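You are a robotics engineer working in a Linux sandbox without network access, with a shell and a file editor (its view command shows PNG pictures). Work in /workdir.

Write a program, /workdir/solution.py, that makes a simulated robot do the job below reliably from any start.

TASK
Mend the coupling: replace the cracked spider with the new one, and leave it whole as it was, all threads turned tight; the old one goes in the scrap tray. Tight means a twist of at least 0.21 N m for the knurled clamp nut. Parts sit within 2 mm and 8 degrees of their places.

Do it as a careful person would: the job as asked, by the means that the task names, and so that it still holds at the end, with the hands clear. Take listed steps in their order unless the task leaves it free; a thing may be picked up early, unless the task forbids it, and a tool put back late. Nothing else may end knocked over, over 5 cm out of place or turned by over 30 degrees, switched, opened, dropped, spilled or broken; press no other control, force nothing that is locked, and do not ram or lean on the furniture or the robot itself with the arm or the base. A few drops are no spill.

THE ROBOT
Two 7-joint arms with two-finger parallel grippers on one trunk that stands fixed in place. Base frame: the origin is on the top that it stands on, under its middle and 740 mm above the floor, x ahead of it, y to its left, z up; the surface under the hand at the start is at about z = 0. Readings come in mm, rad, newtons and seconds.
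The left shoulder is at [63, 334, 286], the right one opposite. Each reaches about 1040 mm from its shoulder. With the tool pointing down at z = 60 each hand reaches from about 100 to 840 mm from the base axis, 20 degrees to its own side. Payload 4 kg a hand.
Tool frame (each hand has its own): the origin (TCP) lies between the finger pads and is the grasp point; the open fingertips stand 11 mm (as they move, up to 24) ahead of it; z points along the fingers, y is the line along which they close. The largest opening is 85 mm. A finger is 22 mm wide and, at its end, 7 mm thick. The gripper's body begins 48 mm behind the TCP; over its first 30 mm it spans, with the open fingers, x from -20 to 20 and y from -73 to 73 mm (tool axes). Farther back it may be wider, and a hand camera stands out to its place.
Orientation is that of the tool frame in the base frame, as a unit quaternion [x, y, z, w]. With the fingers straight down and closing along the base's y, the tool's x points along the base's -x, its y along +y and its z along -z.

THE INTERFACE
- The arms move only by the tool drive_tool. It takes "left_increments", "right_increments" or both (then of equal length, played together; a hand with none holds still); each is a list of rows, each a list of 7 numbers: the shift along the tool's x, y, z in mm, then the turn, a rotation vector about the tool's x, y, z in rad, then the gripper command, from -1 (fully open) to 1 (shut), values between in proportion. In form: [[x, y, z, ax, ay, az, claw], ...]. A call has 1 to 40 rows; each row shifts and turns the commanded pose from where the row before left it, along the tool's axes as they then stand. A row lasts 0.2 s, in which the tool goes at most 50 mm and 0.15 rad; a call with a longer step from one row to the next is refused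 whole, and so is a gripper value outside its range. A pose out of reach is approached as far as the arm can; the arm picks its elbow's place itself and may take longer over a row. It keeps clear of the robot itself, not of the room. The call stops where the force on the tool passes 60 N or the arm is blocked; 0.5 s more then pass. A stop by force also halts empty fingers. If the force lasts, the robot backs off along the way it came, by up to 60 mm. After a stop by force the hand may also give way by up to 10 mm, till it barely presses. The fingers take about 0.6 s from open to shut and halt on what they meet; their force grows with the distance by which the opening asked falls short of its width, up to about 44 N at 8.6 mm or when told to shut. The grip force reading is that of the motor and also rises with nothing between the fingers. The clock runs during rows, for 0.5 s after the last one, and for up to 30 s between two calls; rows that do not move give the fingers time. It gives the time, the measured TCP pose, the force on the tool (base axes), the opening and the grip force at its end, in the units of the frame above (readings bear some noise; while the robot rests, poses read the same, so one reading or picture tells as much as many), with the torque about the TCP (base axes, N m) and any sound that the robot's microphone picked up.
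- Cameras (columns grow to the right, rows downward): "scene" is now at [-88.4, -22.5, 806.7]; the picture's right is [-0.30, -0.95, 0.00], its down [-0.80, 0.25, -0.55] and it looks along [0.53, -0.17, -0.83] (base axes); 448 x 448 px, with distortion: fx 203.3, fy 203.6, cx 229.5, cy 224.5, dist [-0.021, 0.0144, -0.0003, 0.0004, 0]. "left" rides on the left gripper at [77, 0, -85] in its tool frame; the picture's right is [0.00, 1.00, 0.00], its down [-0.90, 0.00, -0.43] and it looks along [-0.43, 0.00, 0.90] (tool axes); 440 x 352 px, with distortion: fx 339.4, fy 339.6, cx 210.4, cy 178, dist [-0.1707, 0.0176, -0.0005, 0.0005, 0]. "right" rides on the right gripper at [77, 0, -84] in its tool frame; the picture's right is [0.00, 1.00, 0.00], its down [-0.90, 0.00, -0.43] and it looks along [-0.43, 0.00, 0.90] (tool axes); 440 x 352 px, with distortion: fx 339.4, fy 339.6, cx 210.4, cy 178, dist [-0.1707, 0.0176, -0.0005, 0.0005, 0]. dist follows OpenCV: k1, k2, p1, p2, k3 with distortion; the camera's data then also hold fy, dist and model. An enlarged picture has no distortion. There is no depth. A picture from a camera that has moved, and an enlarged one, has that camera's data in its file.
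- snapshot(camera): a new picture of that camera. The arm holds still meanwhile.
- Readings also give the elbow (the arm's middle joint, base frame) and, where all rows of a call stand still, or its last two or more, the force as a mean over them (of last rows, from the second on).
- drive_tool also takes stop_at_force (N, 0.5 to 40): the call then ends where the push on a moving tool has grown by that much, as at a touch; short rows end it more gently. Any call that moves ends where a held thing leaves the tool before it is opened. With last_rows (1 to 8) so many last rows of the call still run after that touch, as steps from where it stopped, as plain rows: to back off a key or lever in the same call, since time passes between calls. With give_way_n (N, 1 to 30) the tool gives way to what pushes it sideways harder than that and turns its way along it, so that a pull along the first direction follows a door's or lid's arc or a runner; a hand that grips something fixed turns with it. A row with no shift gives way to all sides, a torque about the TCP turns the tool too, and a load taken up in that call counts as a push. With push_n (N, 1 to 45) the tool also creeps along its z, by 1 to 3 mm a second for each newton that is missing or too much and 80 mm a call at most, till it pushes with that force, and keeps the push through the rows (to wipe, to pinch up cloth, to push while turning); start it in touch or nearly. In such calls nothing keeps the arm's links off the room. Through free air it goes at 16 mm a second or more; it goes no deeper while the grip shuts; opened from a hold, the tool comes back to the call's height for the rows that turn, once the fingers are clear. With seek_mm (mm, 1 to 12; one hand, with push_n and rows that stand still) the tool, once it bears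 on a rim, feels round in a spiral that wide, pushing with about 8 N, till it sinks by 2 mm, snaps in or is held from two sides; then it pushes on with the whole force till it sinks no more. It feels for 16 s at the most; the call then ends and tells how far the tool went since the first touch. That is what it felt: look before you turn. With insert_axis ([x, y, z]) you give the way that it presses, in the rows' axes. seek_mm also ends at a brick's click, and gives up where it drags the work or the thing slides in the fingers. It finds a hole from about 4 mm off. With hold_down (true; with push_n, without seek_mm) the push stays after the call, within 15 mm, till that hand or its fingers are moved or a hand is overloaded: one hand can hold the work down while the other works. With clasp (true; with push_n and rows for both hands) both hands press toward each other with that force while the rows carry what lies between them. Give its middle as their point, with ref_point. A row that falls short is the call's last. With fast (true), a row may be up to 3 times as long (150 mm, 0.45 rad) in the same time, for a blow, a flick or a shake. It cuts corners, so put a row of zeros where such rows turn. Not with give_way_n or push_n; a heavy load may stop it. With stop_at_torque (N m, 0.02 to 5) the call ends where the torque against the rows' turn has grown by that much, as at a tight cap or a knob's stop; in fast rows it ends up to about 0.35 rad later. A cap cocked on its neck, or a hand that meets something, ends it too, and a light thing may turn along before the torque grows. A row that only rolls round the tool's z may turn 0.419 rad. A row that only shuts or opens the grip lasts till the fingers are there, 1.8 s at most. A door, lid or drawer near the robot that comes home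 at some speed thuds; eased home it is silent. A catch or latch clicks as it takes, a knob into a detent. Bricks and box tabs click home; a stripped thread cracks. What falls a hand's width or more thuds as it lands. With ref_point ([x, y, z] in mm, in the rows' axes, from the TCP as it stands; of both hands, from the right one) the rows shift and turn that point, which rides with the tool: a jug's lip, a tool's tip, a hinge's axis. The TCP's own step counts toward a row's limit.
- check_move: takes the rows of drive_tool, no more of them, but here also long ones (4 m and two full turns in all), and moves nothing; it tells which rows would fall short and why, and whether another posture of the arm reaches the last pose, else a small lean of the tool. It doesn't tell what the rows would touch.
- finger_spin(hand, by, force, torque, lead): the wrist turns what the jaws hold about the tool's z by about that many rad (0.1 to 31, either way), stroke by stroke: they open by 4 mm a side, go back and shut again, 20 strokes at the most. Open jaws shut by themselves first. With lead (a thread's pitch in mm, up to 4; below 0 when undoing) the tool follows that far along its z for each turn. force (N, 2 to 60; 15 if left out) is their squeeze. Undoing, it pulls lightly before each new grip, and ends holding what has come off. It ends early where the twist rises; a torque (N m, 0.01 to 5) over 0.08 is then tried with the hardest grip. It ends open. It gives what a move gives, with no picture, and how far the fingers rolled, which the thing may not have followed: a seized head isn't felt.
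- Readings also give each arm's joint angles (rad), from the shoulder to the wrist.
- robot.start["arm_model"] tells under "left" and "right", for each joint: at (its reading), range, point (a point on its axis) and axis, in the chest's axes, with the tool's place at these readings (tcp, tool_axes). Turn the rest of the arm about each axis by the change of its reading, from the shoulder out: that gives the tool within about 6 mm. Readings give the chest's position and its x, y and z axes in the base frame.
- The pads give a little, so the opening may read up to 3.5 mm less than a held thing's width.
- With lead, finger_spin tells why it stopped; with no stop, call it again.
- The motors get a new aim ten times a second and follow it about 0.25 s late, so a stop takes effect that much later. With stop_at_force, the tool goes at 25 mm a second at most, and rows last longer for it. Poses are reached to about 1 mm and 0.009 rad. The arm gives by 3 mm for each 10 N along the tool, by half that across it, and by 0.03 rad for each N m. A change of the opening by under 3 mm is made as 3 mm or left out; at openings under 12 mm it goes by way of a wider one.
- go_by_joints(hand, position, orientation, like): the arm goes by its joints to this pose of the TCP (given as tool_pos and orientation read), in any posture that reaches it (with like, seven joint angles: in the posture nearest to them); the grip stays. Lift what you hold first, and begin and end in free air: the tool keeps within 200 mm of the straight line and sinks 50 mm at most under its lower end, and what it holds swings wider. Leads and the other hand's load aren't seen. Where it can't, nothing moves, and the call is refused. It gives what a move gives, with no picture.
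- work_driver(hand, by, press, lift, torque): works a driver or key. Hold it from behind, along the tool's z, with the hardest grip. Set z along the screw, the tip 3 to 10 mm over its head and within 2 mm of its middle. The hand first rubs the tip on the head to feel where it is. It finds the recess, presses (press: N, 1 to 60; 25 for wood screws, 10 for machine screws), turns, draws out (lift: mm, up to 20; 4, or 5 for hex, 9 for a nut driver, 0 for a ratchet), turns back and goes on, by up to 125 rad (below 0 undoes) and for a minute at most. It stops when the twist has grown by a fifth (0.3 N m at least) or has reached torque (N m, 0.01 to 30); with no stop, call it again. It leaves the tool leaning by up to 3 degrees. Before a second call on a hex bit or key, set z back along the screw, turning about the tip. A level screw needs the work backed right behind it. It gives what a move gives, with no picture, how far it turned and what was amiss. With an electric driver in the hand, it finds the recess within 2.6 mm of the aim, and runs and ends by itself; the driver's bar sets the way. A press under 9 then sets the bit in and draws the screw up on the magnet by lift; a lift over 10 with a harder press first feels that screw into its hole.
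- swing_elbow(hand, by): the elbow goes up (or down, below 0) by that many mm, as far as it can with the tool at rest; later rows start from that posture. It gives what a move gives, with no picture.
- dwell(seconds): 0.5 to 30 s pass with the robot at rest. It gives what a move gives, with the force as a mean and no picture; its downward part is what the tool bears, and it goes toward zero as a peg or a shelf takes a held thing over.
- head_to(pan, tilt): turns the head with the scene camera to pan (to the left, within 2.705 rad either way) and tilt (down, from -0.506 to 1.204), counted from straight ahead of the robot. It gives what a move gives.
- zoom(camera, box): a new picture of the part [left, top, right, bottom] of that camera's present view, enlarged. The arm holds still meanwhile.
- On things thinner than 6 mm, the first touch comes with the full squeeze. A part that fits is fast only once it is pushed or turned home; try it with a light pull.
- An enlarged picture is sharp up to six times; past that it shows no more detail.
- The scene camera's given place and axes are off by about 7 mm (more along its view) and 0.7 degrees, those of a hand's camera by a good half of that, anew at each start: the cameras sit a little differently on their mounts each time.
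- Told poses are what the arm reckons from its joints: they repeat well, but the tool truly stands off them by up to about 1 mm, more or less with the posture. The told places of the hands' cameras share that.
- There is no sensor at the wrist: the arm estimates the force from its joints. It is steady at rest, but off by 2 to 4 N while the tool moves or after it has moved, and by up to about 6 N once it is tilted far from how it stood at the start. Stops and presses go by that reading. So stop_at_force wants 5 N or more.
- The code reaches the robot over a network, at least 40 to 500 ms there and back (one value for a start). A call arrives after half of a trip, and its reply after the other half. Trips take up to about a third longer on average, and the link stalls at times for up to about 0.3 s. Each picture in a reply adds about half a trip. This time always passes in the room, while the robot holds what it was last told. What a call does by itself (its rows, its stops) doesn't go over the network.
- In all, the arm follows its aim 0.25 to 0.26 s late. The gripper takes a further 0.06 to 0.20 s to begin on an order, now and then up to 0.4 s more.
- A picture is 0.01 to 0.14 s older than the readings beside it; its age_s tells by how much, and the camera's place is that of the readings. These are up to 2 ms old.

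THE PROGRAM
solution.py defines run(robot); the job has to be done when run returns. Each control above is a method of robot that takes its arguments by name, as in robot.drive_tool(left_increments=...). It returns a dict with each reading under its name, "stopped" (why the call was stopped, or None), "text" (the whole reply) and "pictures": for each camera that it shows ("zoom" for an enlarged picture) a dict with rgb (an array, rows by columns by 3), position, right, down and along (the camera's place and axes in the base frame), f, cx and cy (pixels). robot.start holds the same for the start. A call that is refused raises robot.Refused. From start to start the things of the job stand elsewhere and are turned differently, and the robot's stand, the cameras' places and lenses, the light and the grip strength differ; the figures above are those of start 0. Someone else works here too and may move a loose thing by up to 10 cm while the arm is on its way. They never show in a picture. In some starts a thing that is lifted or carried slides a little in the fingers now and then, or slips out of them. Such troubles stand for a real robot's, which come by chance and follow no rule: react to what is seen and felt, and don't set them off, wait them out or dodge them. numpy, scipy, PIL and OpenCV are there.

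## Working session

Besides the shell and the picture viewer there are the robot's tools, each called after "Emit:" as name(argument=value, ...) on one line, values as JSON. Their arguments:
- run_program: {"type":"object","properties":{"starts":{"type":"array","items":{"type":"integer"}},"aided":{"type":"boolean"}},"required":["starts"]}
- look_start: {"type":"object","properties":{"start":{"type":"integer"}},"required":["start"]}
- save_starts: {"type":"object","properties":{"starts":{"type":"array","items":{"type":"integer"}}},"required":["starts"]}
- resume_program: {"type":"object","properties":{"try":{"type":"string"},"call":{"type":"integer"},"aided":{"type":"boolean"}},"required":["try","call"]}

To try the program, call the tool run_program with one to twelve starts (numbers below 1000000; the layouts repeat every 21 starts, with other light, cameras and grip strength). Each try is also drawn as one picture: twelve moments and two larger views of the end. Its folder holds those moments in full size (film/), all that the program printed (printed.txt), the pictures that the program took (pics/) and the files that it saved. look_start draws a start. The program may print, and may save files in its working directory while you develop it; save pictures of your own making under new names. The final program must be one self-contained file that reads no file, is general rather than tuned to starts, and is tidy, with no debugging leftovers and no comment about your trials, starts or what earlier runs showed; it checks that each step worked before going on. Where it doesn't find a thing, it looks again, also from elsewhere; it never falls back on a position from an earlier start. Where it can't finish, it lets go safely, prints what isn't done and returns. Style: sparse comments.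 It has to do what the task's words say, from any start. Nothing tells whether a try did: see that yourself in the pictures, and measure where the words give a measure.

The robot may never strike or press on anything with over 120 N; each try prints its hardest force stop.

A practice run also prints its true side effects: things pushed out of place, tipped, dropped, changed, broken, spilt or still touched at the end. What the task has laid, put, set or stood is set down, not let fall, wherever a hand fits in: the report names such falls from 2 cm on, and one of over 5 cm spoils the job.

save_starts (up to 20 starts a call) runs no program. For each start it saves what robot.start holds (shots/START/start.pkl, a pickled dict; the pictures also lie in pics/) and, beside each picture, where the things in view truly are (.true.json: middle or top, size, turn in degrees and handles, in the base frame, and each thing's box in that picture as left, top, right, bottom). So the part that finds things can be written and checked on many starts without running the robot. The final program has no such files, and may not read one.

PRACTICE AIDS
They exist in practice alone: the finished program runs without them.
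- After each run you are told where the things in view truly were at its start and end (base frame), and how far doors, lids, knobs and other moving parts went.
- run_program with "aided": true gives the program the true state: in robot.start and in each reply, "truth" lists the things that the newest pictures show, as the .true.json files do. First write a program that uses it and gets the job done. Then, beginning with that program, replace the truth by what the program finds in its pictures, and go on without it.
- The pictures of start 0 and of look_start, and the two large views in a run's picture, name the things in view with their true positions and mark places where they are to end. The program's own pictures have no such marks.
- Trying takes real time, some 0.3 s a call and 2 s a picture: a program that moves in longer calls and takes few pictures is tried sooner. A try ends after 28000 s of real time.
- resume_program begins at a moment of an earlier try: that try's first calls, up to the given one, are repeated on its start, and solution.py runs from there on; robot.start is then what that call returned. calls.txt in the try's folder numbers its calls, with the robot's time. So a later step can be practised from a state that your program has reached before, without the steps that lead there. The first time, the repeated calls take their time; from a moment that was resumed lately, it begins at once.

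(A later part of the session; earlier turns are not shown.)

```bash
cd /workdir && ls && wc -l src/*.py && cat src/a_head.py src/b_shapes.py
```

```text
build.py
dev.py
drops.pkl
harness.py
lib0.py
lib1.py
mont.py
pics
replay.py
runs
shots
solution.py
src
src_v1
start0
tst.py
x_drop.py
   90 src/a_head.py
  185 src/b_shapes.py
  387 src/c_vision.py
  173 src/d_motion.py
  261 src/e_bench.py
  256 src/f_handling.py
  211 src/g_job.py
   35 src/survey.py
 1598 total
"""Replace the cracked spider of a jaw coupling. Lengths in mm, angles in rad."""
from contextlib import suppress

import cv2
import numpy as np
from scipy.optimize import least_squares
from scipy.spatial.transform import Rotation

PI = np.pi
UP = np.array([0.0, 0.0, 1.0])
FLIP = np.diag([-1.0, 1.0, -1.0])


class Trouble(Exception):
    """A step did not work."""


class Dropped(Trouble):
    def __init__(self, part, place):
        super().__init__(f"the {part.name} slipped out of the fingers")
        self.part, self.place = part, place


class Stuck(Trouble):
    def __init__(self, arm):
        super().__init__(f"the {arm.side} arm did not get where it should")
        self.arm = arm


def wrap(angle, period=2 * PI):
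    return (angle + period / 2) % period - period / 2


def unit(angle):
    return np.array([np.cos(angle), np.sin(angle)])


def apart(a, b):
    return float(np.hypot(a[0] - b[0], a[1] - b[1]))


def rot(vector):
    return Rotation.from_rotvec(vector).as_matrix()


def rotvec(matrix):
    return Rotation.from_matrix(matrix).as_rotvec()


class Pose:
    def __init__(self, p, R):
        self.p, self.R = np.array(p, float), np.array(R, float)

    @staticmethod
    def flat(xy, z, yaw=0.0):
        return Pose([xy[0], xy[1], z], rot(UP * yaw))

    def __mul__(self, other):
        return Pose(self.p + self.R @ other.p, self.R @ other.R)

    def inverse(self):
        return Pose(-self.R.T @ self.p, self.R.T)

    def map(self, points):
        return points @ self.R.T + self.p

    def nudged(self, change):
        return Pose(self.p + change[:3], rot(change[3:]) @ self.R)

    def raised(self, height):
        return Pose(self.p + UP * height, self.R)

    def turned(self, angle):
        return Pose(self.p, rot(UP * angle) @ self.R)

    def change_to(self, other):
        return np.r_[other.p - self.p, rotvec(other.R @ self.R.T)]

    @property
    def yaw(self):
        return np.arctan2(self.R[1, 0] - self.R[0, 1], self.R[0, 0] + self.R[1, 1])

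    @property
    def tilt(self):
        return np.arccos(np.clip(self.R[2, 2], -1, 1))


def close_to(pose, other, shift, angle):
    change = pose.change_to(other)
    return np.linalg.norm(change[:3]) < shift and np.linalg.norm(change[3:]) < angle

# ---------------------------------------------------------------- the parts


def hsv(rgb):
    planes = cv2.cvtColor(np.float32(rgb).reshape(1, -1, 3) / 255, cv2.COLOR_RGB2HSV)
    return planes.reshape(-1, 3).T.reshape(3, *rgb.shape[:-1])


def is_red(rgb):
    hue, sat, val = hsv(rgb)
    return ((hue < 14) | (hue > 345)) & (sat > 0.3) & (val > 0.15)


def is_brown(rgb):
    hue, sat, val = hsv(rgb)
    return (hue > 14) & (hue < 39) & (sat > 0.33) & (val > 0.1)


def is_brass(rgb):
    hue, sat, val = hsv(rgb)
    return (hue > 32) & (hue < 68) & (sat > 0.5) & (val > 0.2) | (val > 0.85)


def is_yellow(rgb):
    hue, sat, val = hsv(rgb)
    return (hue > 34) & (hue < 62) & (sat > 0.6) & (val > 0.25)


def is_green(rgb):
    hue, sat, val = hsv(rgb)
    return (hue > 95) & (hue < 175) & (sat > 0.2) & (val > 0.12)


def is_blue(rgb):
    hue, sat, _ = hsv(rgb)
    return (hue > 195) & (hue < 235) & (sat > 0.4)


def is_wood(rgb):
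    hue, sat, _ = hsv(rgb)
    return (hue > 15) & (hue < 42) & (sat > 0.2) & (sat < 0.68)


def is_steel(rgb):
    _, sat, val = hsv(rgb)
    return (sat < 0.3) & (val > 0.3)


def ring(radius, z, count, middle=0.0, arc=2 * PI):
    a = middle + arc * ((np.arange(count) + 0.5) / count - 0.5)
    return np.c_[radius * np.cos(a), radius * np.sin(a), np.full(count, z), -np.sin(a), np.cos(a), np.zeros(count)]


def line(a, b, count):
    a, b = np.array(a, float), np.array(b, float)
    share = (np.arange(count)[:, None] + 0.7) / (count + 0.4)
    return np.c_[a + (b - a) * share, np.tile((b - a) / np.linalg.norm(b - a), (count, 1))]


def repeated(edges, count):
    edges = np.vstack(edges)
    turns = [rot(UP * 2 * PI * k / count) for k in range(count)]
    return np.vstack([np.c_[edges[:, :3] @ t.T, edges[:, 3:] @ t.T] for t in turns])


def folded(points, count):
    """Radius, and x and |y| within one of count like sectors."""
    r = np.hypot(points[..., 0], points[..., 1])
    a = wrap(np.arctan2(points[..., 1], points[..., 0]), 2 * PI / count)
    return r, r * np.cos(a), np.abs(r * np.sin(a))


class Shape:
    """Edges of a thing in its own frame (origin under its middle), the solid that can hide them, and points of its colour."""

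    def __init__(self, name, edges, solid, core, colour, height, sure=0.5, period=0.0):
        edges = np.vstack(edges)
        self.points, self.tangents, self.core = edges[:, :3], edges[:, 3:], np.vstack(core)[:, :3]
        self.name, self.solid, self.colour = name, solid, colour
        self.height, self.sure, self.period = height, sure, period
        self.radius = np.hypot(*self.points[:, :2].T).max()

    def middle(self, pose):
        return pose.map(UP * self.height / 2)

    def foot(self, pose):
        return pose.map(self.points)[:, 2].min()

    def resting(self, R, xy, ground):
        pose = Pose(np.zeros(3), R)
        return Pose(np.r_[xy[:2] - self.middle(pose)[:2], ground - self.foot(pose)], R)


class Part(Shape):
    """A shape that is handled. Its bands are where it is gripped from its top and from its foot, each as width,
    height of the middle and least height of the fingertips."""

    def __init__(self, *shape, bands, seat, **traits):
        super().__init__(*shape, **traits)
        self.bands, self.seat = bands, seat
        self.width = bands[0][0]


def nut_solid(points):
    r, z = np.hypot(points[..., 0], points[..., 1]), points[..., 2]
    return (z < 16.9) & ((r < 15.5) & (z > 5.1) | (r < 10.3) & (z > 0.4))


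def hub_solid(points):
    r, x, y = folded(points, 3)
    z = points[..., 2]
    jaws = (z > 0.1) & (z < 14) & (r < 26.5) & (x > 15.7) & (y < 2 + (x - 15.5) * 0.39)
    return jaws | (z > 13.7) & ((z < 22.1) & (r < 26.6) | (z < 34.4) & (r < 20.7))


def spider_solid(points):
    r, x, y = folded(points, 6)
    body = (r < 12.8) | (x < 27.8) & (y < 4.5 + (x - 12) * 0.14)
    return body & (r > 8.1) & (np.abs(points[..., 2] - 8) < 7.9)


def spider_outline(z):
    return repeated([line([28, -5, z], [28, 5, z], 4), line([12.4, 4.6, z], [26.8, 6.6, z], 5),
                     line([12.4, -4.6, z], [26.8, -6.6, z], 5)], 6)


def lower_solid(points):
    r, x, y = folded(points, 3)
    z = points[..., 2]
    jaws = (z < JAW_TOP - 0.1) & (r < 26.8) & (x > 15.7) & (y < 2 + (x - 15.5) * 0.39)
    return (z > 46) & (jaws | (z < 53.4) & (r < 26.8) | (z < 90) & (r < 6.3) | (z < 102) & (r < 4))


def coupling_solid(points):
    return (np.hypot(points[..., 0], points[..., 1]) < 28) & (points[..., 2] > 44) & (points[..., 2] < 100)


def finger_reach(width):
    """How far the fingertips stand ahead of the TCP at an opening."""
    return np.sqrt(57.5 ** 2 - (width / 2 - 5.5) ** 2) - 33.3


def finger_solid(width):
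    def solid(points):
        up, out = points[..., 2] + finger_reach(width), np.abs(points[..., 1]) - width / 2
        wide = np.abs(points[..., 0]) < 12 + 8 * (up > 32)
        return (up > -1) & (out > -0.8) & (out < 9 + 0.8 * np.maximum(up - 12, 0)) & wide
    return solid


def spider(name, colour):
    edges = [spider_outline(16), ring(8, 16, 24), spider_outline(0), ring(8, 0, 24)]
    core = [ring(10.5, 13, 12), ring(17, 13, 6, PI / 6), ring(24, 13, 6, PI / 6)]
    return Part(name, edges, spider_solid, core, colour, 16.0, period=PI / 3, bands=[(56.0, 8.0, 3.0)], seat=54.0)


def jaw_ends(z):
    flanks = [line([15.5, side * 2.1, z], [25.7, side * 6.2, z], 7) for side in (-1, 1)]
    return repeated(flanks + [line([15.5, -2.1, z], [15.5, 2.1, z], 3), ring(26.6, z, 7, 0, 0.42)], 3)


def rectangle(x, y, z, corner):
    return repeated([line([x, corner - y, z], [x, y - corner, z], 26), line([corner - x, y, z], [x - corner, y, z], 34)], 2)


PITCH, PLATE_TOP, JAW_TOP, STUD_TOP = 1.25, 17.2, 67.0, 103.0
NUT_FREE = 99.5
SCREW_AT = PI / 2
SPIDER_AT = PI / 6

NUT = Part("nut", [ring(15.7, 17, 60), ring(4.3, 17, 30), ring(15.7, 4.9, 60), ring(10.4, 0.1, 48), ring(4.4, 0.3, 30)],
           nut_solid, [ring(8, 13, 12), ring(12, 13, 20)], is_brass, 17.0, bands=[(31.2, 11.0, 3.2)], seat=92.0)
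HUB = Part("hub", [ring(20.8, 34.5, 60), ring(6.4, 34.8, 36), ring(26.7, 22.2, 60), ring(26.7, 13.6, 60),
                   ring(6.3, 13.6, 36), jaw_ends(0), repeated([line([26.3, y, 0], [26.3, y, 13], 7) for y in (-6.1, 6.1)], 3)],
           hub_solid, [ring(11, 30, 12), ring(17, 30, 20)], is_steel, 35.0,
           sure=0.35, period=2 * PI / 3, bands=[(42.0, 29.0, 24.5), (54.0, 17.9, 0.0)], seat=57.0)
NEW = spider("new spider", is_red)
OLD = spider("cracked spider", is_brown)
LOWER = Shape("lower hub", [jaw_ends(JAW_TOP), ring(26.9, 53.4, 60), ring(3, STUD_TOP, 24)], lower_solid,
              [repeated([line([18, 0, JAW_TOP], [25, 0, JAW_TOP], 3)], 3)], is_steel, JAW_TOP, sure=0.3, period=2 * PI / 3)
PLATE = Shape("stand", [rectangle(75, 55, PLATE_TOP, 3)], coupling_solid, [rectangle(65, 45, PLATE_TOP, 0)[::4]],
              is_green, PLATE_TOP, sure=0.3, period=PI)
TRAY = Shape("scrap tray", [rectangle(70, 55, 24, 9)], lambda points: points[..., 2] < 0, [rectangle(64, 49, 24, 4)[::4]],
             is_yellow, 24.0, sure=0.35, period=PI)
```

```bash
cd /workdir && cat src/c_vision.py
```

```text
# ---------------------------------------------------------------- seeing

NO_FIX = Pose(np.zeros(3), np.eye(3))
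RAY_STEPS = np.r_[np.geomspace(1.2, 25, 16), np.arange(31, 160, 7)]


class View:
    """A picture with its camera; fix corrects the camera's told place, and blockers are (pose, solid) in the way."""

    def __init__(self, picture, fix=NO_FIX, blockers=()):
        self.blockers = list(blockers)
        self.rgb = np.asarray(picture["rgb"], np.float32)
        self.told = Pose(picture["position"], np.array([picture[k] for k in ("right", "down", "along")]).T)
        self.camera = self.told * fix
        self.f = np.array([picture["f"], picture.get("fy") or picture["f"]])
        self.middle = np.array([picture["cx"], picture["cy"]])
        self.dist = picture.get("dist")
        self.size = np.array(self.rgb.shape[1::-1])
        self.tone = cv2.GaussianBlur(np.log(self.rgb + 25), (0, 0), 0.8)

    def project(self, points, camera=None):
        camera = camera or self.camera
        local = (points - camera.p) @ camera.R
        xy = local[..., :2] / np.maximum(local[..., 2:], 1.0)
        if self.dist is not None:
            r2 = np.minimum((xy ** 2).sum(-1, keepdims=True), 2.0)
            xy = xy * (1 + self.dist[0] * r2 + self.dist[1] * r2 ** 2)
        return xy * self.f + self.middle

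    def holds(self, pixels, border=2):
        return ((pixels > border) & (pixels < self.size - 1 - border)).all(-1)

    def scale(self, point):
        """Pixels for each mm at a point."""
        return self.f[0] / np.linalg.norm(point - self.camera.p)

    def sample(self, image, pixels):
        pixels = np.asarray(pixels, np.float32)
        return cv2.remap(image, pixels[..., 0], pixels[..., 1], cv2.INTER_LINEAR, borderMode=cv2.BORDER_REPLICATE)

    def keep_only(self, colour):
        """Leaves no edges but the outline of what has that colour."""
        self.tone = cv2.GaussianBlur(np.float32(np.dstack([colour(self.rgb)] * 3)), (0, 0), 0.8)

    def colours(self, points):
        return self.sample(self.rgb, self.project(points)[None])[0]

    def sees(self, shape, pose, alone=False):
        """Which edge points of a shape nothing hides."""
        points = pose.map(shape.points)
        rays = self.camera.p - points
        rays /= np.linalg.norm(rays, axis=1, keepdims=True)
        on_way = points[:, None] + rays[:, None] * RAY_STEPS[:, None]
        hidden = np.zeros(len(points), bool)
        for place, solid in [(pose, shape.solid)] + ([] if alone else self.blockers):
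            hidden |= solid(place.inverse().map(on_way)).any(1)
        return ~hidden


def trace_edges(view, shape, pose, reach):
    """Looks across each visible edge of the shape, within reach mm, for the edge in the picture."""
    seen = view.sees(shape, pose)
    points = pose.map(shape.points[seen])
    pixels = view.project(points)
    along = view.project(points + 0.2 * shape.tangents[seen] @ pose.R.T) - pixels
    along /= np.linalg.norm(along, axis=1, keepdims=True) + 1e-9
    inside = view.holds(pixels)
    if inside.sum() < 12:
        return None
    index, pixels, along = np.flatnonzero(seen)[inside], pixels[inside], along[inside]
    across = along @ [[0, 1], [-1, 0]]
    scale = view.scale(pose.p)
    span = max(reach * scale, 2.0)
    steps = np.arange(-np.ceil(span) - 1, np.ceil(span) + 1.1, 0.5)
    line = pixels[:, None] + across[:, None] * steps[:, None]
    profile = sum(view.sample(view.tone, line + along[:, None] * s * 0.4 * scale) for s in (-1, 0, 1)) / 3
    slope = np.linalg.norm(profile[:, 4:] - profile[:, :-4], axis=2)
    steps = steps[2:-2]
    peak = (slope >= np.roll(slope, 1, 1)) & (slope >= np.roll(slope, -1, 1))
    peak[:, [0, -1]] = False
    merit = peak * np.sqrt(slope) * np.exp(-0.7 * (steps / span) ** 2)
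    rows, best = np.arange(len(index)), np.clip(merit.argmax(1), 1, len(steps) - 2)
    before, at, after = (slope[rows, best + k] for k in (-1, 0, 1))
    shift = steps[best] + 0.25 * np.clip((before - after) / np.minimum(before - 2 * at + after, -1e-6), -1, 1)
    weight = np.clip((at - 0.025) / 0.09, 0, 1) * peak[rows, best]
    return index, pixels + across * shift[:, None], across / scale, weight


def edge_errors(view, shape, pose, trace, camera=None):
    index, found, across, _ = trace
    return ((view.project(pose.map(shape.points[index]), camera) - found) * across).sum(1)


def support(view, shape, pose, within=0.45):
    """The share of the shape's edges that the picture shows where they should be."""
    trace = trace_edges(view, shape, pose, 1.2)
    if trace is None:
        return 0.0
    within = max(within, 0.8 / view.scale(pose.p))
    close = np.abs(edge_errors(view, shape, pose, trace)) < within
    return float((close * trace[3]).sum() / max(len(close), 0.22 * len(shape.points)))


def robust_step(errors, size, weight, softness, prior):
    """A few reweighted Gauss-Newton steps on errors(x), from x = 0."""
    x = np.zeros(size)
    base = errors(x)
    slopes = np.stack([(errors(step) - base) / 1e-4 for step in np.eye(size) * 1e-4], 1)
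    for _ in range(6):
        w = weight / (1 + ((base + slopes @ x) / softness) ** 2) ** 1.5
        x = -np.linalg.solve(slopes.T @ (slopes * w[:, None]) + np.diag(prior), slopes.T @ (w * base))
    return x


DAMPING = np.array([0.01, 0.01, 0.01, 5.0, 5.0, 5.0])
LEVEL, UPRIGHT, FREE = [0, 1, 5], [0, 1, 2, 5], [0, 1, 2, 3, 4, 5]


def fit(views, shape, pose, free=LEVEL, reaches=(2.5, 1.5, 0.9, 0.6)):
    """Moves the pose till the shape's edges lie on those of the pictures. Gives the pose and its support."""
    axes = np.eye(6)[[k for k in free if k != 5 or shape.period]]
    for reach in reaches:
        traces = [(v, t) for v in views if (t := trace_edges(v, shape, pose, reach)) is not None]
        if not traces:
            return pose, 0.0

        def errors(x):
            return np.concatenate([edge_errors(v, shape, pose.nudged(x @ axes), t) for v, t in traces])

        weight = np.concatenate([t[3] for _, t in traces])
        pose = pose.nudged(robust_step(errors, len(axes), weight, reach / 2.5, axes @ DAMPING) @ axes)
    return pose, float(np.mean([support(v, shape, pose) for v in views]))


def fit_camera(views, shape, seen, z):
    """Finds the camera's mounting error from views of a level shape at height z, which seemed to be at these poses."""
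    rims = [pose.map(shape.points) for pose in seen]
    pixels = [view.project(rim) for view, rim in zip(views, rims)]
    units = np.array([1, 1, 1, 0.002, 0.002, 0.002])

    def errors(x):
        fix, pose = NO_FIX.nudged(x[:6] * units), Pose.flat(x[6:8], z, x[8])
        off = [(v.project(pose.map(shape.points), v.told * fix) - px) / v.scale(pose.p) for v, px in zip(views, pixels)]
        return np.r_[np.ravel([o.mean(0) for o in off]), 0.02 * x[:6], x[8] - seen[0].yaw]

    x = least_squares(errors, np.r_[np.zeros(6), seen[0].p[:2], seen[0].yaw]).x
    fix, pose = NO_FIX.nudged(x[:6] * units), Pose.flat(x[6:8], z, x[8])
    for reach in (2.0, 1.2, 0.8, 0.6):
        for view in views:
            view.camera = view.told * fix
        traces = [(v, t) for v in views if (t := trace_edges(v, shape, pose, reach)) is not None]

        def errors(x):
            moved = pose.nudged(np.r_[x[6:8], 0, 0, 0, x[8]])
            return np.concatenate([edge_errors(v, shape, moved, t, v.told * fix.nudged(x[:6])) for v, t in traces])

        prior = np.r_[[0.02] * 3, [3e4] * 3, 0.01, 0.01, 5.0 if shape.period else 1e9]
        x = robust_step(errors, 9, np.concatenate([t[3] for _, t in traces]), reach / 2.5, prior)
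        fix, pose = fix.nudged(x[:6]), pose.nudged(np.r_[x[6:8], 0, 0, 0, x[8]])
    for view in views:
        view.camera = view.told * fix
    return fix, pose, min(support(v, shape, pose) for v in views)


class Plan:
    """The picture laid out on a level plane, round a middle; rows run along y and columns along x."""

    def __init__(self, view, middle, z, half, cell):
        self.cell, self.z = cell, z
        self.corner = np.array(middle[:2], float) - half
        count = np.broadcast_to(np.round(2 * np.array(half) / cell).astype(int) + 1, 2)
        self.xy = self.corner + cell * np.stack(np.meshgrid(np.arange(count[0]), np.arange(count[1])), -1)
        pixels = view.project(np.dstack([self.xy, np.full(self.xy.shape[:2], float(z))]))
        blur = 0.4 * cell * view.scale(np.r_[middle[:2], z])
        self.rgb = view.sample(cv2.GaussianBlur(view.rgb, (0, 0), max(blur, 0.4)), pixels)
        self.shown = view.holds(pixels, 1)


def edge_maps(plan, slack):
    """How sharp an edge each cell, or one within slack cells, shows across each of eight ways."""
    tone = cv2.GaussianBlur(np.log(plan.rgb + 25), (0, 0), 0.9)
    gx, gy = (cv2.Sobel(tone, cv2.CV_32F, *d) / 4 for d in ((1, 0), (0, 1)))
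    slopes = [np.linalg.norm(gx * np.cos(a) + gy * np.sin(a), axis=2) for a in np.arange(8) * PI / 8]
    sharp = [(slopes[k] - 0.8 * slopes[(k + 4) % 8]).clip(0, 0.2) / 0.2 for k in range(8)]
    return [cv2.dilate(np.float32(image), np.ones((2 * slack + 1,) * 2)) for image in sharp]


def match(view, shape, starts, half, count=3, slack=0):
    """Shifts each pose by up to half mm along x and y, and gives those that best explain the picture."""
    level = starts[0].map(shape.points[view.sees(shape, starts[0], alone=True)])[:, 2].mean()
    middle, eye = np.r_[shape.middle(starts[0])[:2], level], view.camera.p
    cell = max(0.7, (half + shape.radius) / 140)
    steps, margin = int(half / cell), int(1.6 * shape.radius / cell)
    plan = Plan(view, middle, level, (steps + margin) * cell, cell)
    maps = np.float32(edge_maps(plan, slack) + [shape.colour(plan.rgb)]) * plan.shown
    windows = np.lib.stride_tricks.sliding_window_view(maps, (2 * steps + 1,) * 2, (1, 2))

    def cells(points):
        rays = points - eye
        return (eye + rays * (level - eye[2]) / rays[:, 2:] - middle)[:, :2] / cell + margin

    def shares(layers, points):
        columns, rows = np.clip(np.round(cells(points)).astype(int), 0, 2 * margin).T
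        return windows[layers, rows, columns].mean(0)

    found = []
    for start in starts:
        points = start.map(shape.points)
        seen = view.sees(shape, start, alone=True) & (np.abs(points[:, 2] - level) * half < 2000)
        along = cells(points[seen] + shape.tangents[seen] @ start.R.T) - cells(points[seen])
        ways = np.round(np.arctan2(along[:, 0], -along[:, 1]) / (PI / 8)).astype(int) % 8
        score = shares(ways, points[seen]) * (0.2 + shares(8, start.map(shape.core)))
        for _ in range(3):
            row, column = np.unravel_index(score.argmax(), score.shape)
            found.append((score.max(), Pose(start.p + cell * np.array([column - steps, row - steps, 0]), start.R)))
            cv2.circle(score, (int(column), int(row)), int(0.25 * shape.radius / cell), 0, -1)
    poses = []
    for score, pose in sorted(found, key=lambda item: -item[0]):
        new = all(apart(pose.p, other.p) > 0.25 * shape.radius or pose.R[:, 2] @ other.R[:, 2] < 0.98 for other in poses)
        if score > 0.1 and new and len(poses) < count:
            poses.append(pose)
    return poses


def rated(view, shape, pose, free=LEVEL, reaches=(2.5, 1.5, 0.9, 0.6)):
    """The fitted pose, and how sure it is by edges and colour (0 to 1)."""
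    pose, score = fit([view], shape, pose, free, reaches)
    return pose, score * min(1.0, 0.2 + shape.colour(view.colours(pose.map(shape.core))).mean())


def surest(results):
    return max(results, key=lambda result: result[1], default=(None, 0.0))


def level_matches(view, shape, xy, z, half, either_way=False):
    level = [Pose.flat(xy, z, yaw) for yaw in np.arange(0, shape.period or 0.01, PI / 36)]
    poses = match(view, shape, level, half)
    if either_way and shape in (NUT, HUB):
        poses += match(view, shape, [shape.resting(pose.R @ FLIP, xy, z) for pose in level], half)
    return poses


def sightings(view, shape, xy, heights):
    """The poses at which a wide view seems to show such a thing, the surest first."""
    if shape is TRAY:
        view.keep_only(shape.colour)
    results = [rated(view, shape, pose) for z in heights for pose in level_matches(view, shape, xy, z, 135, True)]
    poses = []
    for pose, score in sorted(results, key=lambda result: -result[1]):
        new = all(apart(pose.p, other.p) > shape.radius for other in poses)
        if new and score > shape.sure * (0.5 if isinstance(shape, Part) else 1):
            poses.append(pose)
    return poses[:3]


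def screw_bearing(view, hub):
    """The bearing of the hub's set screw if the picture shows it, else None."""
    bearings = np.arctan2(*(view.camera.p - hub.p)[1::-1]) + np.radians(np.arange(-70, 70.1, 0.5))
    band = np.mean([view.colours(hub.p + np.c_[21.1 * unit(bearings).T, np.full(len(bearings), z)]).mean(1)
                    for z in (26.5, 27.5, 28.5)], 0)
    band = np.log(band + 10).astype(np.float32)[None]
    dip = (cv2.morphologyEx(band, cv2.MORPH_CLOSE, np.ones((1, 45))) - band)[0]
    at = np.convolve(dip, np.ones(20), "same").argmax()
    if not 24 <= at < len(bearings) - 24 or dip[at - 8:at + 9].mean() < 0.22:
        return None
    near = slice(at - 22, at + 23)
    dark = np.clip(dip[near] / dip[at - 8:at + 9].mean() - 0.25, 0, 0.5)
    return float(np.average(bearings[near], weights=dark))


def turned_like(view, shape, pose, guess):
    """Of the poses that look alike, the one that the set screw tells, or else the one nearest to the guess."""
    bearing = screw_bearing(view, pose) if shape is HUB and pose.tilt < 0.1 else None
    if bearing is not None:
        return pose.turned(bearing - SCREW_AT - pose.yaw)
    turn = (pose.inverse() * guess).yaw
    return pose * Pose.flat((0, 0), 0, shape.period * np.round(turn / shape.period) if shape.period else turn)


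def refine(view, shape, guess):
    """The pose of a level shape on the stand, and how sure it is. The nut may be anywhere on its thread."""
    pose, score = rated(view, shape, guess)
    if score < shape.sure + 0.2:
        heights = guess.p[2] + np.arange(0, 9 if shape is NUT else 1, 2)
        starts = [start for z in heights for start in level_matches(view, shape, guess.p, z, 14)]
        pose, score = surest([(pose, score)] + [rated(view, shape, start) for start in starts])
    return turned_like(view, shape, pose, guess), score


def measure(view, part, guess):
    """The pose of a loose part near the guess, whichever way up it lies, and how sure it is."""
    def best_of(starts):
        starts = [fit([view], part, start, LEVEL, (2.5, 1.5))[0] for start in starts]
        return surest(rated(view, part, start, FREE, (3, 2, 1.4, 0.9, 0.6)) for start in starts)

    xy, ground = part.middle(guess), max(0.0, part.foot(guess))
    over = Pose(UP * 2 * part.bands[-1][1], FLIP)
    best = best_of([guess] + level_matches(view, part, xy, ground, 20, True))
    if best[1] < part.sure + 0.35:
        anyhow = [part.resting(R, xy, ground) for R in Rotation.random(900, random_state=0).as_matrix()]
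        best = surest([best, best_of(match(view, part, anyhow, 20, count=14, slack=1))])
        turns = [Pose.flat((0, 0), 0, turn) for turn in np.unique(np.arange(6) * part.period / 6)]
        best = surest([best, best_of(pose * turn for pose in (best[0], best[0] * over) for turn in turns)])
    pose, score = best
    if part in (OLD, NEW) and pose.tilt > PI / 2:
        pose = pose * over
    sunk, ray = max(0.0, -part.foot(pose)), view.camera.p - part.middle(pose)
    return turned_like(view, part, Pose(pose.p + ray * sunk / ray[2], pose.R), guess), score * (sunk < 10)


def blobs(plan, mask, least, most):
    """Patches of a mask with an area between least and most (mm2), as (outline in mm, area, cells)."""
    count, labels = cv2.connectedComponents(np.uint8(mask & plan.shown))
    found = []
    for label in range(1, count):
        cells = labels == label
        area = cells.sum() * plan.cell ** 2
        if least < area < most:
            found.append((np.float32(plan.xy[cells]), area, cells))
    return sorted(found, key=lambda blob: -blob[1])


def table_colour(rgb):
    pixels = rgb.reshape(-1, 3)
    _, sat, val = hsv(pixels)
    grey = pixels[(sat < 0.3) & (val > 0.17) & (val < 0.75)]
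    return np.median(grey, 0) if len(grey) > 50 else np.full(3, 110.0)


def unlike_table(rgb, table):
    """How far the hue is from the table's, and how much brighter (both as logarithms)."""
    ratio = np.log((rgb + 12) / (table + 12))
    return np.ptp(ratio, axis=-1), ratio.mean(-1)


def footing(view, part, pose, tips):
    """The share of the fingertips' places beside a part where the colour tells of something that stands higher."""
    pixels, middle, rgb = view.project(tips), part.middle(pose), view.colours(tips)
    tint, bright = unlike_table(rgb, table_colour(view.rgb))
    own = np.linalg.norm(pixels - view.project(middle), axis=1) < 1.15 * part.radius * view.scale(middle)
    heights = np.select([own | (tint < 0.2) & (bright < 0.35), is_green(rgb) | is_blue(rgb), is_wood(rgb)], [0, 18, 13], 30)
    return float(np.mean((heights > tips[:, 2]) & view.holds(pixels)))


class Overview:
    """The work top as the head camera shows it."""

    MIDDLE, HALF = np.array([320.0, -90.0]), np.array([300.0, 510.0])
    AREAS = {PLATE: (5000, 24000), TRAY: (5000, 26000), HUB: (700, 4500), NUT: (150, 1800),
             NEW: (150, 4200), OLD: (150, 4200)}

    def __init__(self, view):
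        self.plan = plan = Plan(view, self.MIDDLE, 10.0, self.HALF, 3.0)
        x, y = plan.xy[..., 0], plan.xy[..., 1]
        tint, bright = unlike_table(plan.rgb, table_colour(plan.rgb[plan.shown & (x < 440) & (np.abs(y) < 290)]))
        self.paper = (bright > 0.38) & (tint < 0.3) & plan.shown
        sheet = cv2.morphologyEx(np.uint8(self.paper & (x > 380) & (np.abs(y) < 300)), cv2.MORPH_OPEN, np.ones((4, 4)))
        self.back = float(np.percentile(x[sheet > 0], 2)) if sheet.sum() > 200 else 520.0
        grey = np.float32(bright)
        rough = cv2.morphologyEx(grey, cv2.MORPH_GRADIENT, np.ones((3, 3))) > 0.2
        free = (tint < 0.14) & (np.abs(bright) < 0.45) & ~rough & plan.shown & (x < self.back)
        free = cv2.morphologyEx(np.uint8(free), cv2.MORPH_CLOSE, np.ones((2, 2)))
        self.room = cv2.distanceTransform(np.pad(free, 1), cv2.DIST_L2, 5)[1:-1, 1:-1] * plan.cell
        self.posts = self.places(is_blue(plan.rgb), 6000, 30000)

    def places(self, mask, least, most):
        """Middles of such patches, but not of those that are printed on paper."""
        found = []
        for outline, _, cells in blobs(self.plan, mask, least, most):
            rim = (cv2.dilate(np.uint8(cells), np.ones((9, 9))) > 0) & ~cells
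            middle = np.array(cv2.minAreaRect(outline)[0])
            if middle[0] < self.back + 10 and (self.paper[rim].mean() < 0.3 or middle[0] < self.back - 40):
                found.append(middle)
        return found

    def guesses(self, shape):
        mask = self.paper if shape is HUB else shape.colour(self.plan.rgb)
        if shape is OLD:
            mask &= hsv(self.plan.rgb)[1] > 0.5
        return self.places(mask, *self.AREAS[shape])

    def room_at(self, points):
        cells = np.round((points[..., :2] - self.plan.corner) / self.plan.cell).astype(int)
        cells = np.clip(cells, 0, np.array(self.room.shape[::-1]) - 1)
        return self.room[cells[..., 1], cells[..., 0]]
```

```bash
cd /workdir && cat src/d_motion.py src/e_bench.py
```

```text
# ---------------------------------------------------------------- moving

OPEN, TRAVEL, WRIST = 85.0, 165.0, 310.0
ROLLS = (0.6, 5.65)
REST_JOINTS = [-0.49, 0.14, 0.0, 1.63, 0.0, 1.37, 0.0]


def shares(length, step, angle=0.0):
    """How far along a move each row ends; the first and the last row go half as far."""
    count = int(max(1, np.ceil(length / step), np.ceil(angle / 0.13)))
    return np.r_[np.arange(count) + 0.5, count] / count


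def straight(start, end, step=35.0):
    change = start.change_to(end)
    return [start.nudged(u * change) for u in shares(np.linalg.norm(change[:3]), step, np.linalg.norm(change[3:]))]


class Rig:
    """The robot and its newest readings."""

    def __init__(self, robot):
        self.robot, self.readings = robot, dict(robot.start)

    def call(self, name, **arguments):
        try:
            reply = getattr(self.robot, name)(**arguments)
        except self.robot.Refused as refusal:
            raise Trouble(f"{name} was refused: {refusal}") from refusal
        self.readings.update(reply)
        return reply


class Arm:
    """Its poses are those of the tool, flipped so that z points up the fingers and the camera lies toward -x."""

    def __init__(self, rig, side):
        self.rig, self.side = rig, side
        start = rig.readings
        self.shoulder = np.add(start["arm_model"][side]["point"][1], start["chest position"])
        self.rest = self.shoulder[:2] + (320, np.sign(self.shoulder[1]) * 170)
        self.lens = View(start["pictures"][side])
        self.mount = self.pose.inverse() * self.lens.told
        self.aim, self.opening = self.pose, OPEN
        self.fix, self.held, self.grip, self.span = NO_FIX, None, None, 0.0

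    def read(self, name):
        return np.array(self.rig.readings[f"{self.side}_{name}"], float)

    @property
    def pose(self):
        return Pose(self.read("tool_pos"), Rotation.from_quat(self.read("orientation")).as_matrix() @ FLIP)

    @property
    def width(self):
        return float(self.read("width"))

    def bearing(self, point):
        return np.arctan2(point[1] - self.shoulder[1], point[0] - self.shoulder[0])

    def roll(self, pose):
        """The hand's yaw against the arm's bearing; at pi the camera is on the far side."""
        return (pose.yaw - self.bearing(pose.p)) % (2 * PI)

    def over(self, point, z, roll):
        return Pose.flat(point, z, self.bearing(point) + roll)

    def reaches(self, pose, spare=0.0):
        wrist = pose.p + WRIST * pose.R[:, 2]
        far = np.linalg.norm(wrist - self.shoulder)
        rolls = self.roll(pose), (pose.yaw - self.bearing(wrist)) % (2 * PI)
        return 265 < far < 700 and all(ROLLS[0] + spare <= roll <= ROLLS[1] - spare for roll in rolls)

    def rows(self, path):
        steps = [before.inverse() * pose for before, pose in zip([self.aim] + path, path)]
        rows = [np.r_[FLIP @ step.p, FLIP @ rotvec(step.R), 1 - 2 * self.opening / OPEN] for step in steps]
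        return {f"{self.side}_increments": np.round(rows, 6).tolist()}

    def can_go(self, path):
        return "short" not in self.rig.call("check_move", **self.rows(path[::-3][::-1]))["text"]

    def drive(self, path, **options):
        """Runs through the poses, one to a row. Gives why it was stopped, if it was."""
        stopped = None
        while path and not stopped:
            reply = self.rig.call("drive_tool", **self.rows(path[:40]), **options)
            stopped, self.aim, path = reply["stopped"], path[:40][-1], path[40:]
        if stopped or not close_to(self.aim, self.pose, 5, 0.06):
            self.aim = self.pose
        if self.held and self.width < self.span - 12:
            part, self.held = self.held, None
            raise Dropped(part, self.pose.p)
        return stopped

    def move(self, path):
        """A move through free air."""
        if self.drive(path) or path and not close_to(path[-1], self.pose, 5, 0.06):
            raise Stuck(self)
        self.aim = self.aim.nudged(0.5 * self.aim.change_to(self.pose))

    def untwist(self):
        """Goes to its resting place in the usual posture, if the way is free."""
        self.drive(straight(self.aim, self.aim.raised(max(0.0, 240 - self.aim.p[2]))))
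        goal = self.over(self.rest, 330, PI)
        with suppress(Trouble):
            self.rig.call("go_by_joints", hand=self.side, position=goal.p.tolist(), like=REST_JOINTS,
                          orientation=Rotation.from_matrix(goal.R @ FLIP).as_quat().tolist())
        self.aim = self.pose

    def line(self, goal, step=35.0):
        self.move(straight(self.aim, goal, step))

    def polar(self, pose):
        bearing, roll = self.bearing(pose.p), self.roll(pose)
        lean = rotvec(rot(-UP * bearing) @ pose.R @ rot(-UP * roll))
        return np.r_[apart(pose.p, self.shoulder), bearing, pose.p[2], roll, lean]

    def route(self, goal):
        """Up, round the shoulder above everything on the work top, and down."""
        def pose_at(radius, bearing, z, roll, *lean):
            xy = self.shoulder[:2] + radius * unit(bearing)
            return Pose([*xy, z], rot(UP * bearing) @ rot(lean) @ rot(UP * roll))

        level = max(self.aim.p[2], goal.p[2], TRAVEL)
        up, over = self.aim.raised(level - self.aim.p[2]), goal.raised(level - goal.p[2])
        start, end = self.polar(up), self.polar(over)
        change = end - start
        length = np.hypot(change[0], change[1] * max(start[0], end[0]))
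        angle = np.hypot(change[1] + change[3], np.linalg.norm(change[4:]) + abs(change[1]) * max(up.tilt, over.tilt))
        across = [pose_at(*(start + u * change)) for u in shares(length, 35.0, angle)]
        return straight(self.aim, up) + across + straight(over, goal)

    def travel(self, goal):
        self.move(self.route(goal))

    def feel(self, goal, step=2.0, force=7.0):
        """A straight move that ends at a touch. Tells whether there was one."""
        return bool(self.drive(straight(self.aim, goal, step), stop_at_force=force))

    def rolling(self, angle, step=0.3):
        """The path of a roll about the fingers' own axis, anticlockwise from above."""
        count = int(np.ceil(abs(angle) / step))
        return [self.aim * Pose.flat((0, 0), 0, angle * (k + 1) / count) for k in range(count)]

    def jaws(self, opening):
        self.held = None
        opening = min(opening, OPEN)
        if opening != self.opening:
            self.opening = opening
            self.drive([self.aim])

    def take(self, part, grip, span):
        """Shuts the fingers, and tells whether they hold something that wide."""
        self.jaws(0.0)
        if abs(self.width - span) < 3.5:
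            self.held, self.grip, self.span = part, grip, span
        return bool(self.held)

    def photo(self, point, half=None):
        """A picture, enlarged to half mm each way from a point if that is given."""
        blockers = [(self.pose, finger_solid(self.width))]
        if self.held:
            blockers.append((self.pose * self.grip, self.held.solid))
        if half is None:
            return View(self.rig.call("snapshot", camera=self.side)["pictures"][self.side], self.fix, blockers)
        camera = self.pose * self.mount * self.fix
        size = self.lens.size
        reach = np.minimum(size / size[1] * self.lens.f[0] * half / np.linalg.norm(point - camera.p), size / 2)
        middle = np.clip(self.lens.project(point, camera), reach, size - reach)
        box = [int(v) for v in np.r_[middle - reach, middle + reach]]
        return View(self.rig.call("zoom", camera=self.side, box=box)["pictures"]["zoom"], self.fix, blockers)


# ---------------------------------------------------------------- keeping track of things

BODY = [((0, 0), 70), ((60, 330), 50), ((60, -330), 50)]


def hand_balls(opening):
    """Balls (x, y, z, radius) that stand for the hand; the first four are the corners of the fingertips."""
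    half, tip = opening / 2, 4 - finger_reach(opening)
    pairs = [(8, half + 4, tip, 4), (-8, half + 4, tip, 4), (0, half + 14, 22, 12), (0, half + 16, 62, 20)]
    body = [(-77, 0, 95, 30), (0, 0, 100, 48), (0, 0, 150, 48), (0, 0, 200, 50), (0, 0, 255, 50), (0, 0, WRIST, 55)]
    return np.array([(x, side * y, z, r) for x, y, z, r in pairs for side in (-1, 1)] + body)


class Bench:
    """Knows where things are, and finds them again."""

    def __init__(self, robot):
        self.rig = Rig(robot)
        self.arms = [Arm(self.rig, "right"), Arm(self.rig, "left")]
        self.stack = [OLD, HUB, NUT]
        self.stand, self.hub_turn = None, PI / 3
        self.known, self.hints, self.lookalikes = {}, {}, {}
        self.top, self.head_error = None, np.zeros(3)

    def overview(self, picture=None):
        view = View(picture or self.rig.call("snapshot", camera="scene")["pictures"]["scene"])
        view.camera = Pose(view.told.p + self.head_error, view.told.R)
        return Overview(view)

    def seat(self, shape):
        if shape is LOWER:
            return self.stand
        return self.stand * Pose.flat((0, 0), shape.seat, self.hub_turn if shape is HUB else SPIDER_AT)

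    def on_mandrel(self, pose):
        return apart(pose.p, self.stand.p) < 10 and pose.p[2] > 45

    def clearance(self, hand, opening, at_stand=False, but=None):
        """How far the hand stays from the tall things on the work top."""
        balls = hand_balls(opening)
        points = hand.map(balls[:, :3])
        things = [(xy, radius, 400) for xy, radius in BODY] + [(xy, 45, 82) for xy in self.top.posts]
        things += [(shape.middle(pose), shape.radius, pose.map(shape.points)[:, 2].max())
                   for shape, pose in self.known.items() if shape not in (but, TRAY, *self.stack)]
        if (points[:, 2] - balls[:, 3])[6:].min() < 18:
            return -1.0
        if not at_stand:
            things.append((self.stand.p, 28, 110))
        gaps = [np.maximum(np.hypot(*(points[:, :2] - xy[:2]).T) - radius, points[:, 2] - top)
                for xy, radius, top in things]
        gaps.append(0.9 * (self.top.back + 0.5 * points[:, 2] - points[:, 0]))
        return float((np.min(gaps, 0) - balls[:, 3]).min())

    def strain(self, arm, hand, opening, **scope):
        """What speaks against a pose of the hand."""
        if not (arm.reaches(hand, 0.15) and arm.reaches(hand.raised(max(0.0, TRAVEL - hand.p[2])))):
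            return np.inf
        gap = self.clearance(hand, opening, **scope)
        rolling = abs(arm.roll(hand) - arm.roll(arm.aim))
        return np.inf if gap < 0 else 2 * max(0, 25 - gap) + 30 * hand.tilt + 1.5 * rolling

    def arm_for(self, point, z):
        def ease(arm):
            hand = arm.over(point, z, PI)
            return arm.reaches(hand.raised(-8)) and arm.reaches(hand.raised(TRAVEL - z)), arm.side == "right"
        return max(self.arms, key=ease)

    @property
    def fitter(self):
        return self.arm_for(self.stand.p, OLD.seat + 22)

    def park(self, but=None):
        for arm in self.arms:
            if arm is not but and (apart(arm.aim.p, arm.rest) > 120 or arm.aim.p[2] < 280):
                arm.travel(arm.over(arm.rest, 330, np.clip(arm.roll(arm.aim), *ROLLS)))

    def choose(self, options, hover):
        """The cheapest of the options (cost, arm, pose of the hand, ...) that the arm can come down to from hover mm up."""
        refused = []
        for cost, arm, hand, *more in sorted(options, key=lambda option: option[0]):
            if cost == np.inf or len(refused) == 16:
                break
            if not any(arm is other and close_to(hand, pose, 60, 0.3) for other, pose in refused):
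                self.park(but=arm)
                if arm.can_go(arm.route(hand.raised(hover)) + [hand.raised(hover)] * 2 + [hand]):
                    return arm, hand, *more
                refused.append((arm, hand))
        return None

    def use(self, arm):
        self.park(but=arm)
        if arm.fix is NO_FIX:
            self.calibrate(arm)

    def face(self, arm, point, z, back=0.0, roll=None):
        """Brings the hand over a point, leaning it if the point is close to the arm's base."""
        options = []
        for turn in np.r_[arm.roll(arm.aim), np.arange(0.8, 5.6, 0.39)]:
            for lean in (0.0, 0.15, 0.3, 0.45, 0.6):
                hand = arm.over(point, z, turn) * Pose.flat((back, 0), 0)
                hand = hand.nudged(np.r_[0, 0, 0, lean * unit(arm.bearing(point) + PI / 2), 0])
                cost = 60 * lean + (0 if roll is None else 40 * abs(turn - roll))
                options.append((cost + self.strain(arm, hand, arm.opening, at_stand=True), arm, hand))
        choice = self.choose(options, 0.0)
        if choice:
            arm.travel(choice[1])
        return bool(choice)

    def calibrate(self, arm):
        """Finds how the hand's camera really sits, from views of the coupling's top from all sides."""
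        shape = self.stack[-1] if self.stack else LOWER
        for first in (0.85, 1.25, 0.65):
            guess, views, seen = self.seat(shape), [], []
            low = next((z for z in (150, 180, 210) if arm.reaches(arm.over(guess.p, z, PI))), 240)
            for z, roll in [(low, first + 1.45 * k) for k in range(4)] + [(low + 80, first + 3.6)]:
                arm.travel(arm.over(guess.p, z, roll))
                view = arm.photo(guess.p + UP * shape.height, 40)
                starts = level_matches(view, shape, guess.p, guess.p[2], 22)
                pose, score = surest(rated(view, shape, start, UPRIGHT) for start in starts)
                if score > shape.sure:
                    views.append(view)
                    seen.append(pose)
            if len(views) >= 4:
                fix, pose, score = fit_camera(views, shape, seen, guess.p[2])
                if score > shape.sure:
                    arm.fix, self.stand = fix, Pose.flat(pose.p, 0, self.stand.yaw)
                    return views
            self.find_stand(arm)
        raise Trouble("the coupling cannot be seen well")

    def guesses(self, shape):
        """Where to look for a thing: where it was last, where the head camera shows it, and then everywhere."""
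        last = self.hints.get(shape, Overview.MIDDLE)
        if shape in self.hints:
            yield last
        self.park()
        places = [xy for xy in self.overview().guesses(shape) if not self.is_lookalike(shape, xy)]
        yield from sorted(places, key=lambda xy: apart(xy, last))[:4]
        grid = [np.array([x, last[1] + y]) for x in (170, 400) for y in (-400, -200, 0, 200, 400)]
        yield from sorted(grid, key=lambda xy: apart(xy, last))

    def is_lookalike(self, shape, xy):
        return any(apart(xy, other) < 25 for other in self.lookalikes.get(shape, []))

    def search(self, shape, heights, arm=None):
        """Yields the poses at which a wide view from a hand shows such a thing, with the arm that saw it."""
        tried = []
        for guess in self.guesses(shape):
            looker = arm or self.arm_for(guess, 260)
            self.park(but=looker)
            if shape is not PLATE:
                self.use(looker)
            if not looker.held:
                looker.jaws(OPEN)
            if self.face(looker, guess, 260, back=0 if looker.held else -30):
                for pose in sightings(looker.photo(guess), shape, guess, heights):
                    if not self.is_lookalike(shape, pose.p) and not any(close_to(pose, old, 8, 9) for old in tried):
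                        tried.append(pose)
                        yield looker, pose
        raise Trouble(f"the {shape.name} is not to be seen")

    def find_stand(self, arm):
        self.hints[PLATE] = self.stand.p
        _, plate = next(self.search(PLATE, [0], arm))
        self.stand = Pose.flat(plate.p, 0, self.stand.yaw + wrap(plate.yaw - self.stand.yaw, PI))

    def find_tray(self, arm):
        _, tray = next(self.search(TRAY, [0], arm))
        self.known[TRAY], self.hints[TRAY] = tray, tray.p
        return tray

    def find(self, part):
        near_stand = part in self.hints and apart(self.hints[part], self.stand.p) < 90
        for looker, pose in self.search(part, [0, 14] + [part.seat + 5] * near_stand):
            middle = part.middle(pose)
            for arm, roll in [(looker, 2.0), (looker, 4.3)] + [(arm, PI) for arm in self.arms if arm is not looker]:
                if arm.fix is not NO_FIX and self.face(arm, middle, max(150, middle[2] + 80), roll=roll):
                    self.known[part] = pose
                    view = self.sight(arm, part)
                    if part in self.known:
                        return view

    def sight(self, arm, part):
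        """Measures a loose part where it should be, or else forgets that place."""
        guess = self.known.pop(part)
        view = arm.photo(part.middle(guess), 50)
        pose, score = measure(view, part, guess)
        if score > part.sure + 0.15:
            self.known[part], self.hints[part] = pose, pose.p
        return view

    def sight_stand(self, arm):
        """Measures the stand and its top part. If they are no longer there, it finds them and tells so."""
        top = self.stack[-1] if self.stack else LOWER
        view = arm.photo(self.stand.p + UP * (self.seat(top).p[2] + top.height), 42)
        pose, score = refine(view, top, self.seat(top))
        if score < top.sure or apart(pose.p, self.stand.p) > 5:
            self.find_stand(arm)
            return False
        if top in (OLD, NEW):
            view.blockers.append((pose, top.solid))
            lower, score = rated(view, LOWER, self.stand)
            self.stand = lower if score > LOWER.sure else self.stand
        else:
            self.stand = Pose.flat(pose.p, 0, pose.yaw if top is LOWER else self.stand.yaw)
        if top is not LOWER:
            self.known[top] = pose
        return True

    def visit_stand(self, arm, roll=None):
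        for k in range(4):
            self.face(arm, self.stand.p, 150, roll=roll if k < 2 else 1.5 * k)
            if self.sight_stand(arm):
                return
        raise Trouble("the coupling does not look as it should")

    def sight_grip(self, arm):
        """Measures how the part sits in the fingers."""
        part, guess = arm.held, arm.pose * arm.grip
        view = arm.photo(part.middle(guess), part.radius + 9)
        view.blockers.pop()
        pose, score = measure(view, part, guess)
        if score > part.sure:
            arm.grip = arm.pose.inverse() * pose

    def survey(self):
        """Finds the coupling, and notes how it is put together."""
        for arm in self.arms:
            arm.untwist()
        self.park()
        picture = self.rig.call("snapshot", camera="scene")["pictures"]["scene"]
        self.top = self.overview(picture)
        rough = (self.top.guesses(PLATE) + [Overview.MIDDLE])[0]
        self.stand = Pose.flat(rough, 0)
        self.find_stand(self.arm_for(rough, 150))
        arm = self.fitter
        self.park(but=arm)
        views = self.calibrate(arm)
        if apart(rough, self.stand.p) < 35:
            self.head_error[:2] += self.stand.p[:2] - rough
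            self.top = self.overview(picture)
        self.hints.update({shape: xy for shape in (TRAY, NEW) for xy in self.top.guesses(shape)[:1]})
        self.lookalikes = {part: [xy for xy in self.top.guesses(part) if apart(xy, self.stand.p) > 110]
                           for part in (NUT, HUB)}
        plate, score = rated(arm.photo(self.stand.p), PLATE, self.stand)
        self.note_hub(views, plate.yaw if score > PLATE.sure else self.stand.yaw)
        if TRAY in self.hints:
            self.use(self.arm_for(self.hints[TRAY], 26))

    def note_hub(self, views, plate_yaw):
        """The hub's turn on the stand, by its jaws and its set screw. The stand's x points to a lower jaw."""
        for view in views:
            view.blockers.append((self.seat(NUT), NUT.solid))
        hub, _ = surest(fit(views, HUB, Pose.flat(self.stand.p, HUB.seat, plate_yaw + turn), [0, 1]) for turn in (0, PI / 3))
        screws = [bearing - SCREW_AT for view in views if (bearing := screw_bearing(view, hub)) is not None]
        screws = [yaw for yaw in screws if abs(wrap(yaw - plate_yaw, PI / 3)) < 0.15]
        sixths = round(wrap((screws + [hub.yaw])[0] - plate_yaw) / (PI / 3))
        flip = 0 if sixths % 2 else PI
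        self.stand, self.hub_turn = Pose.flat(self.stand.p, 0, plate_yaw + flip), sixths * PI / 3 - flip
```

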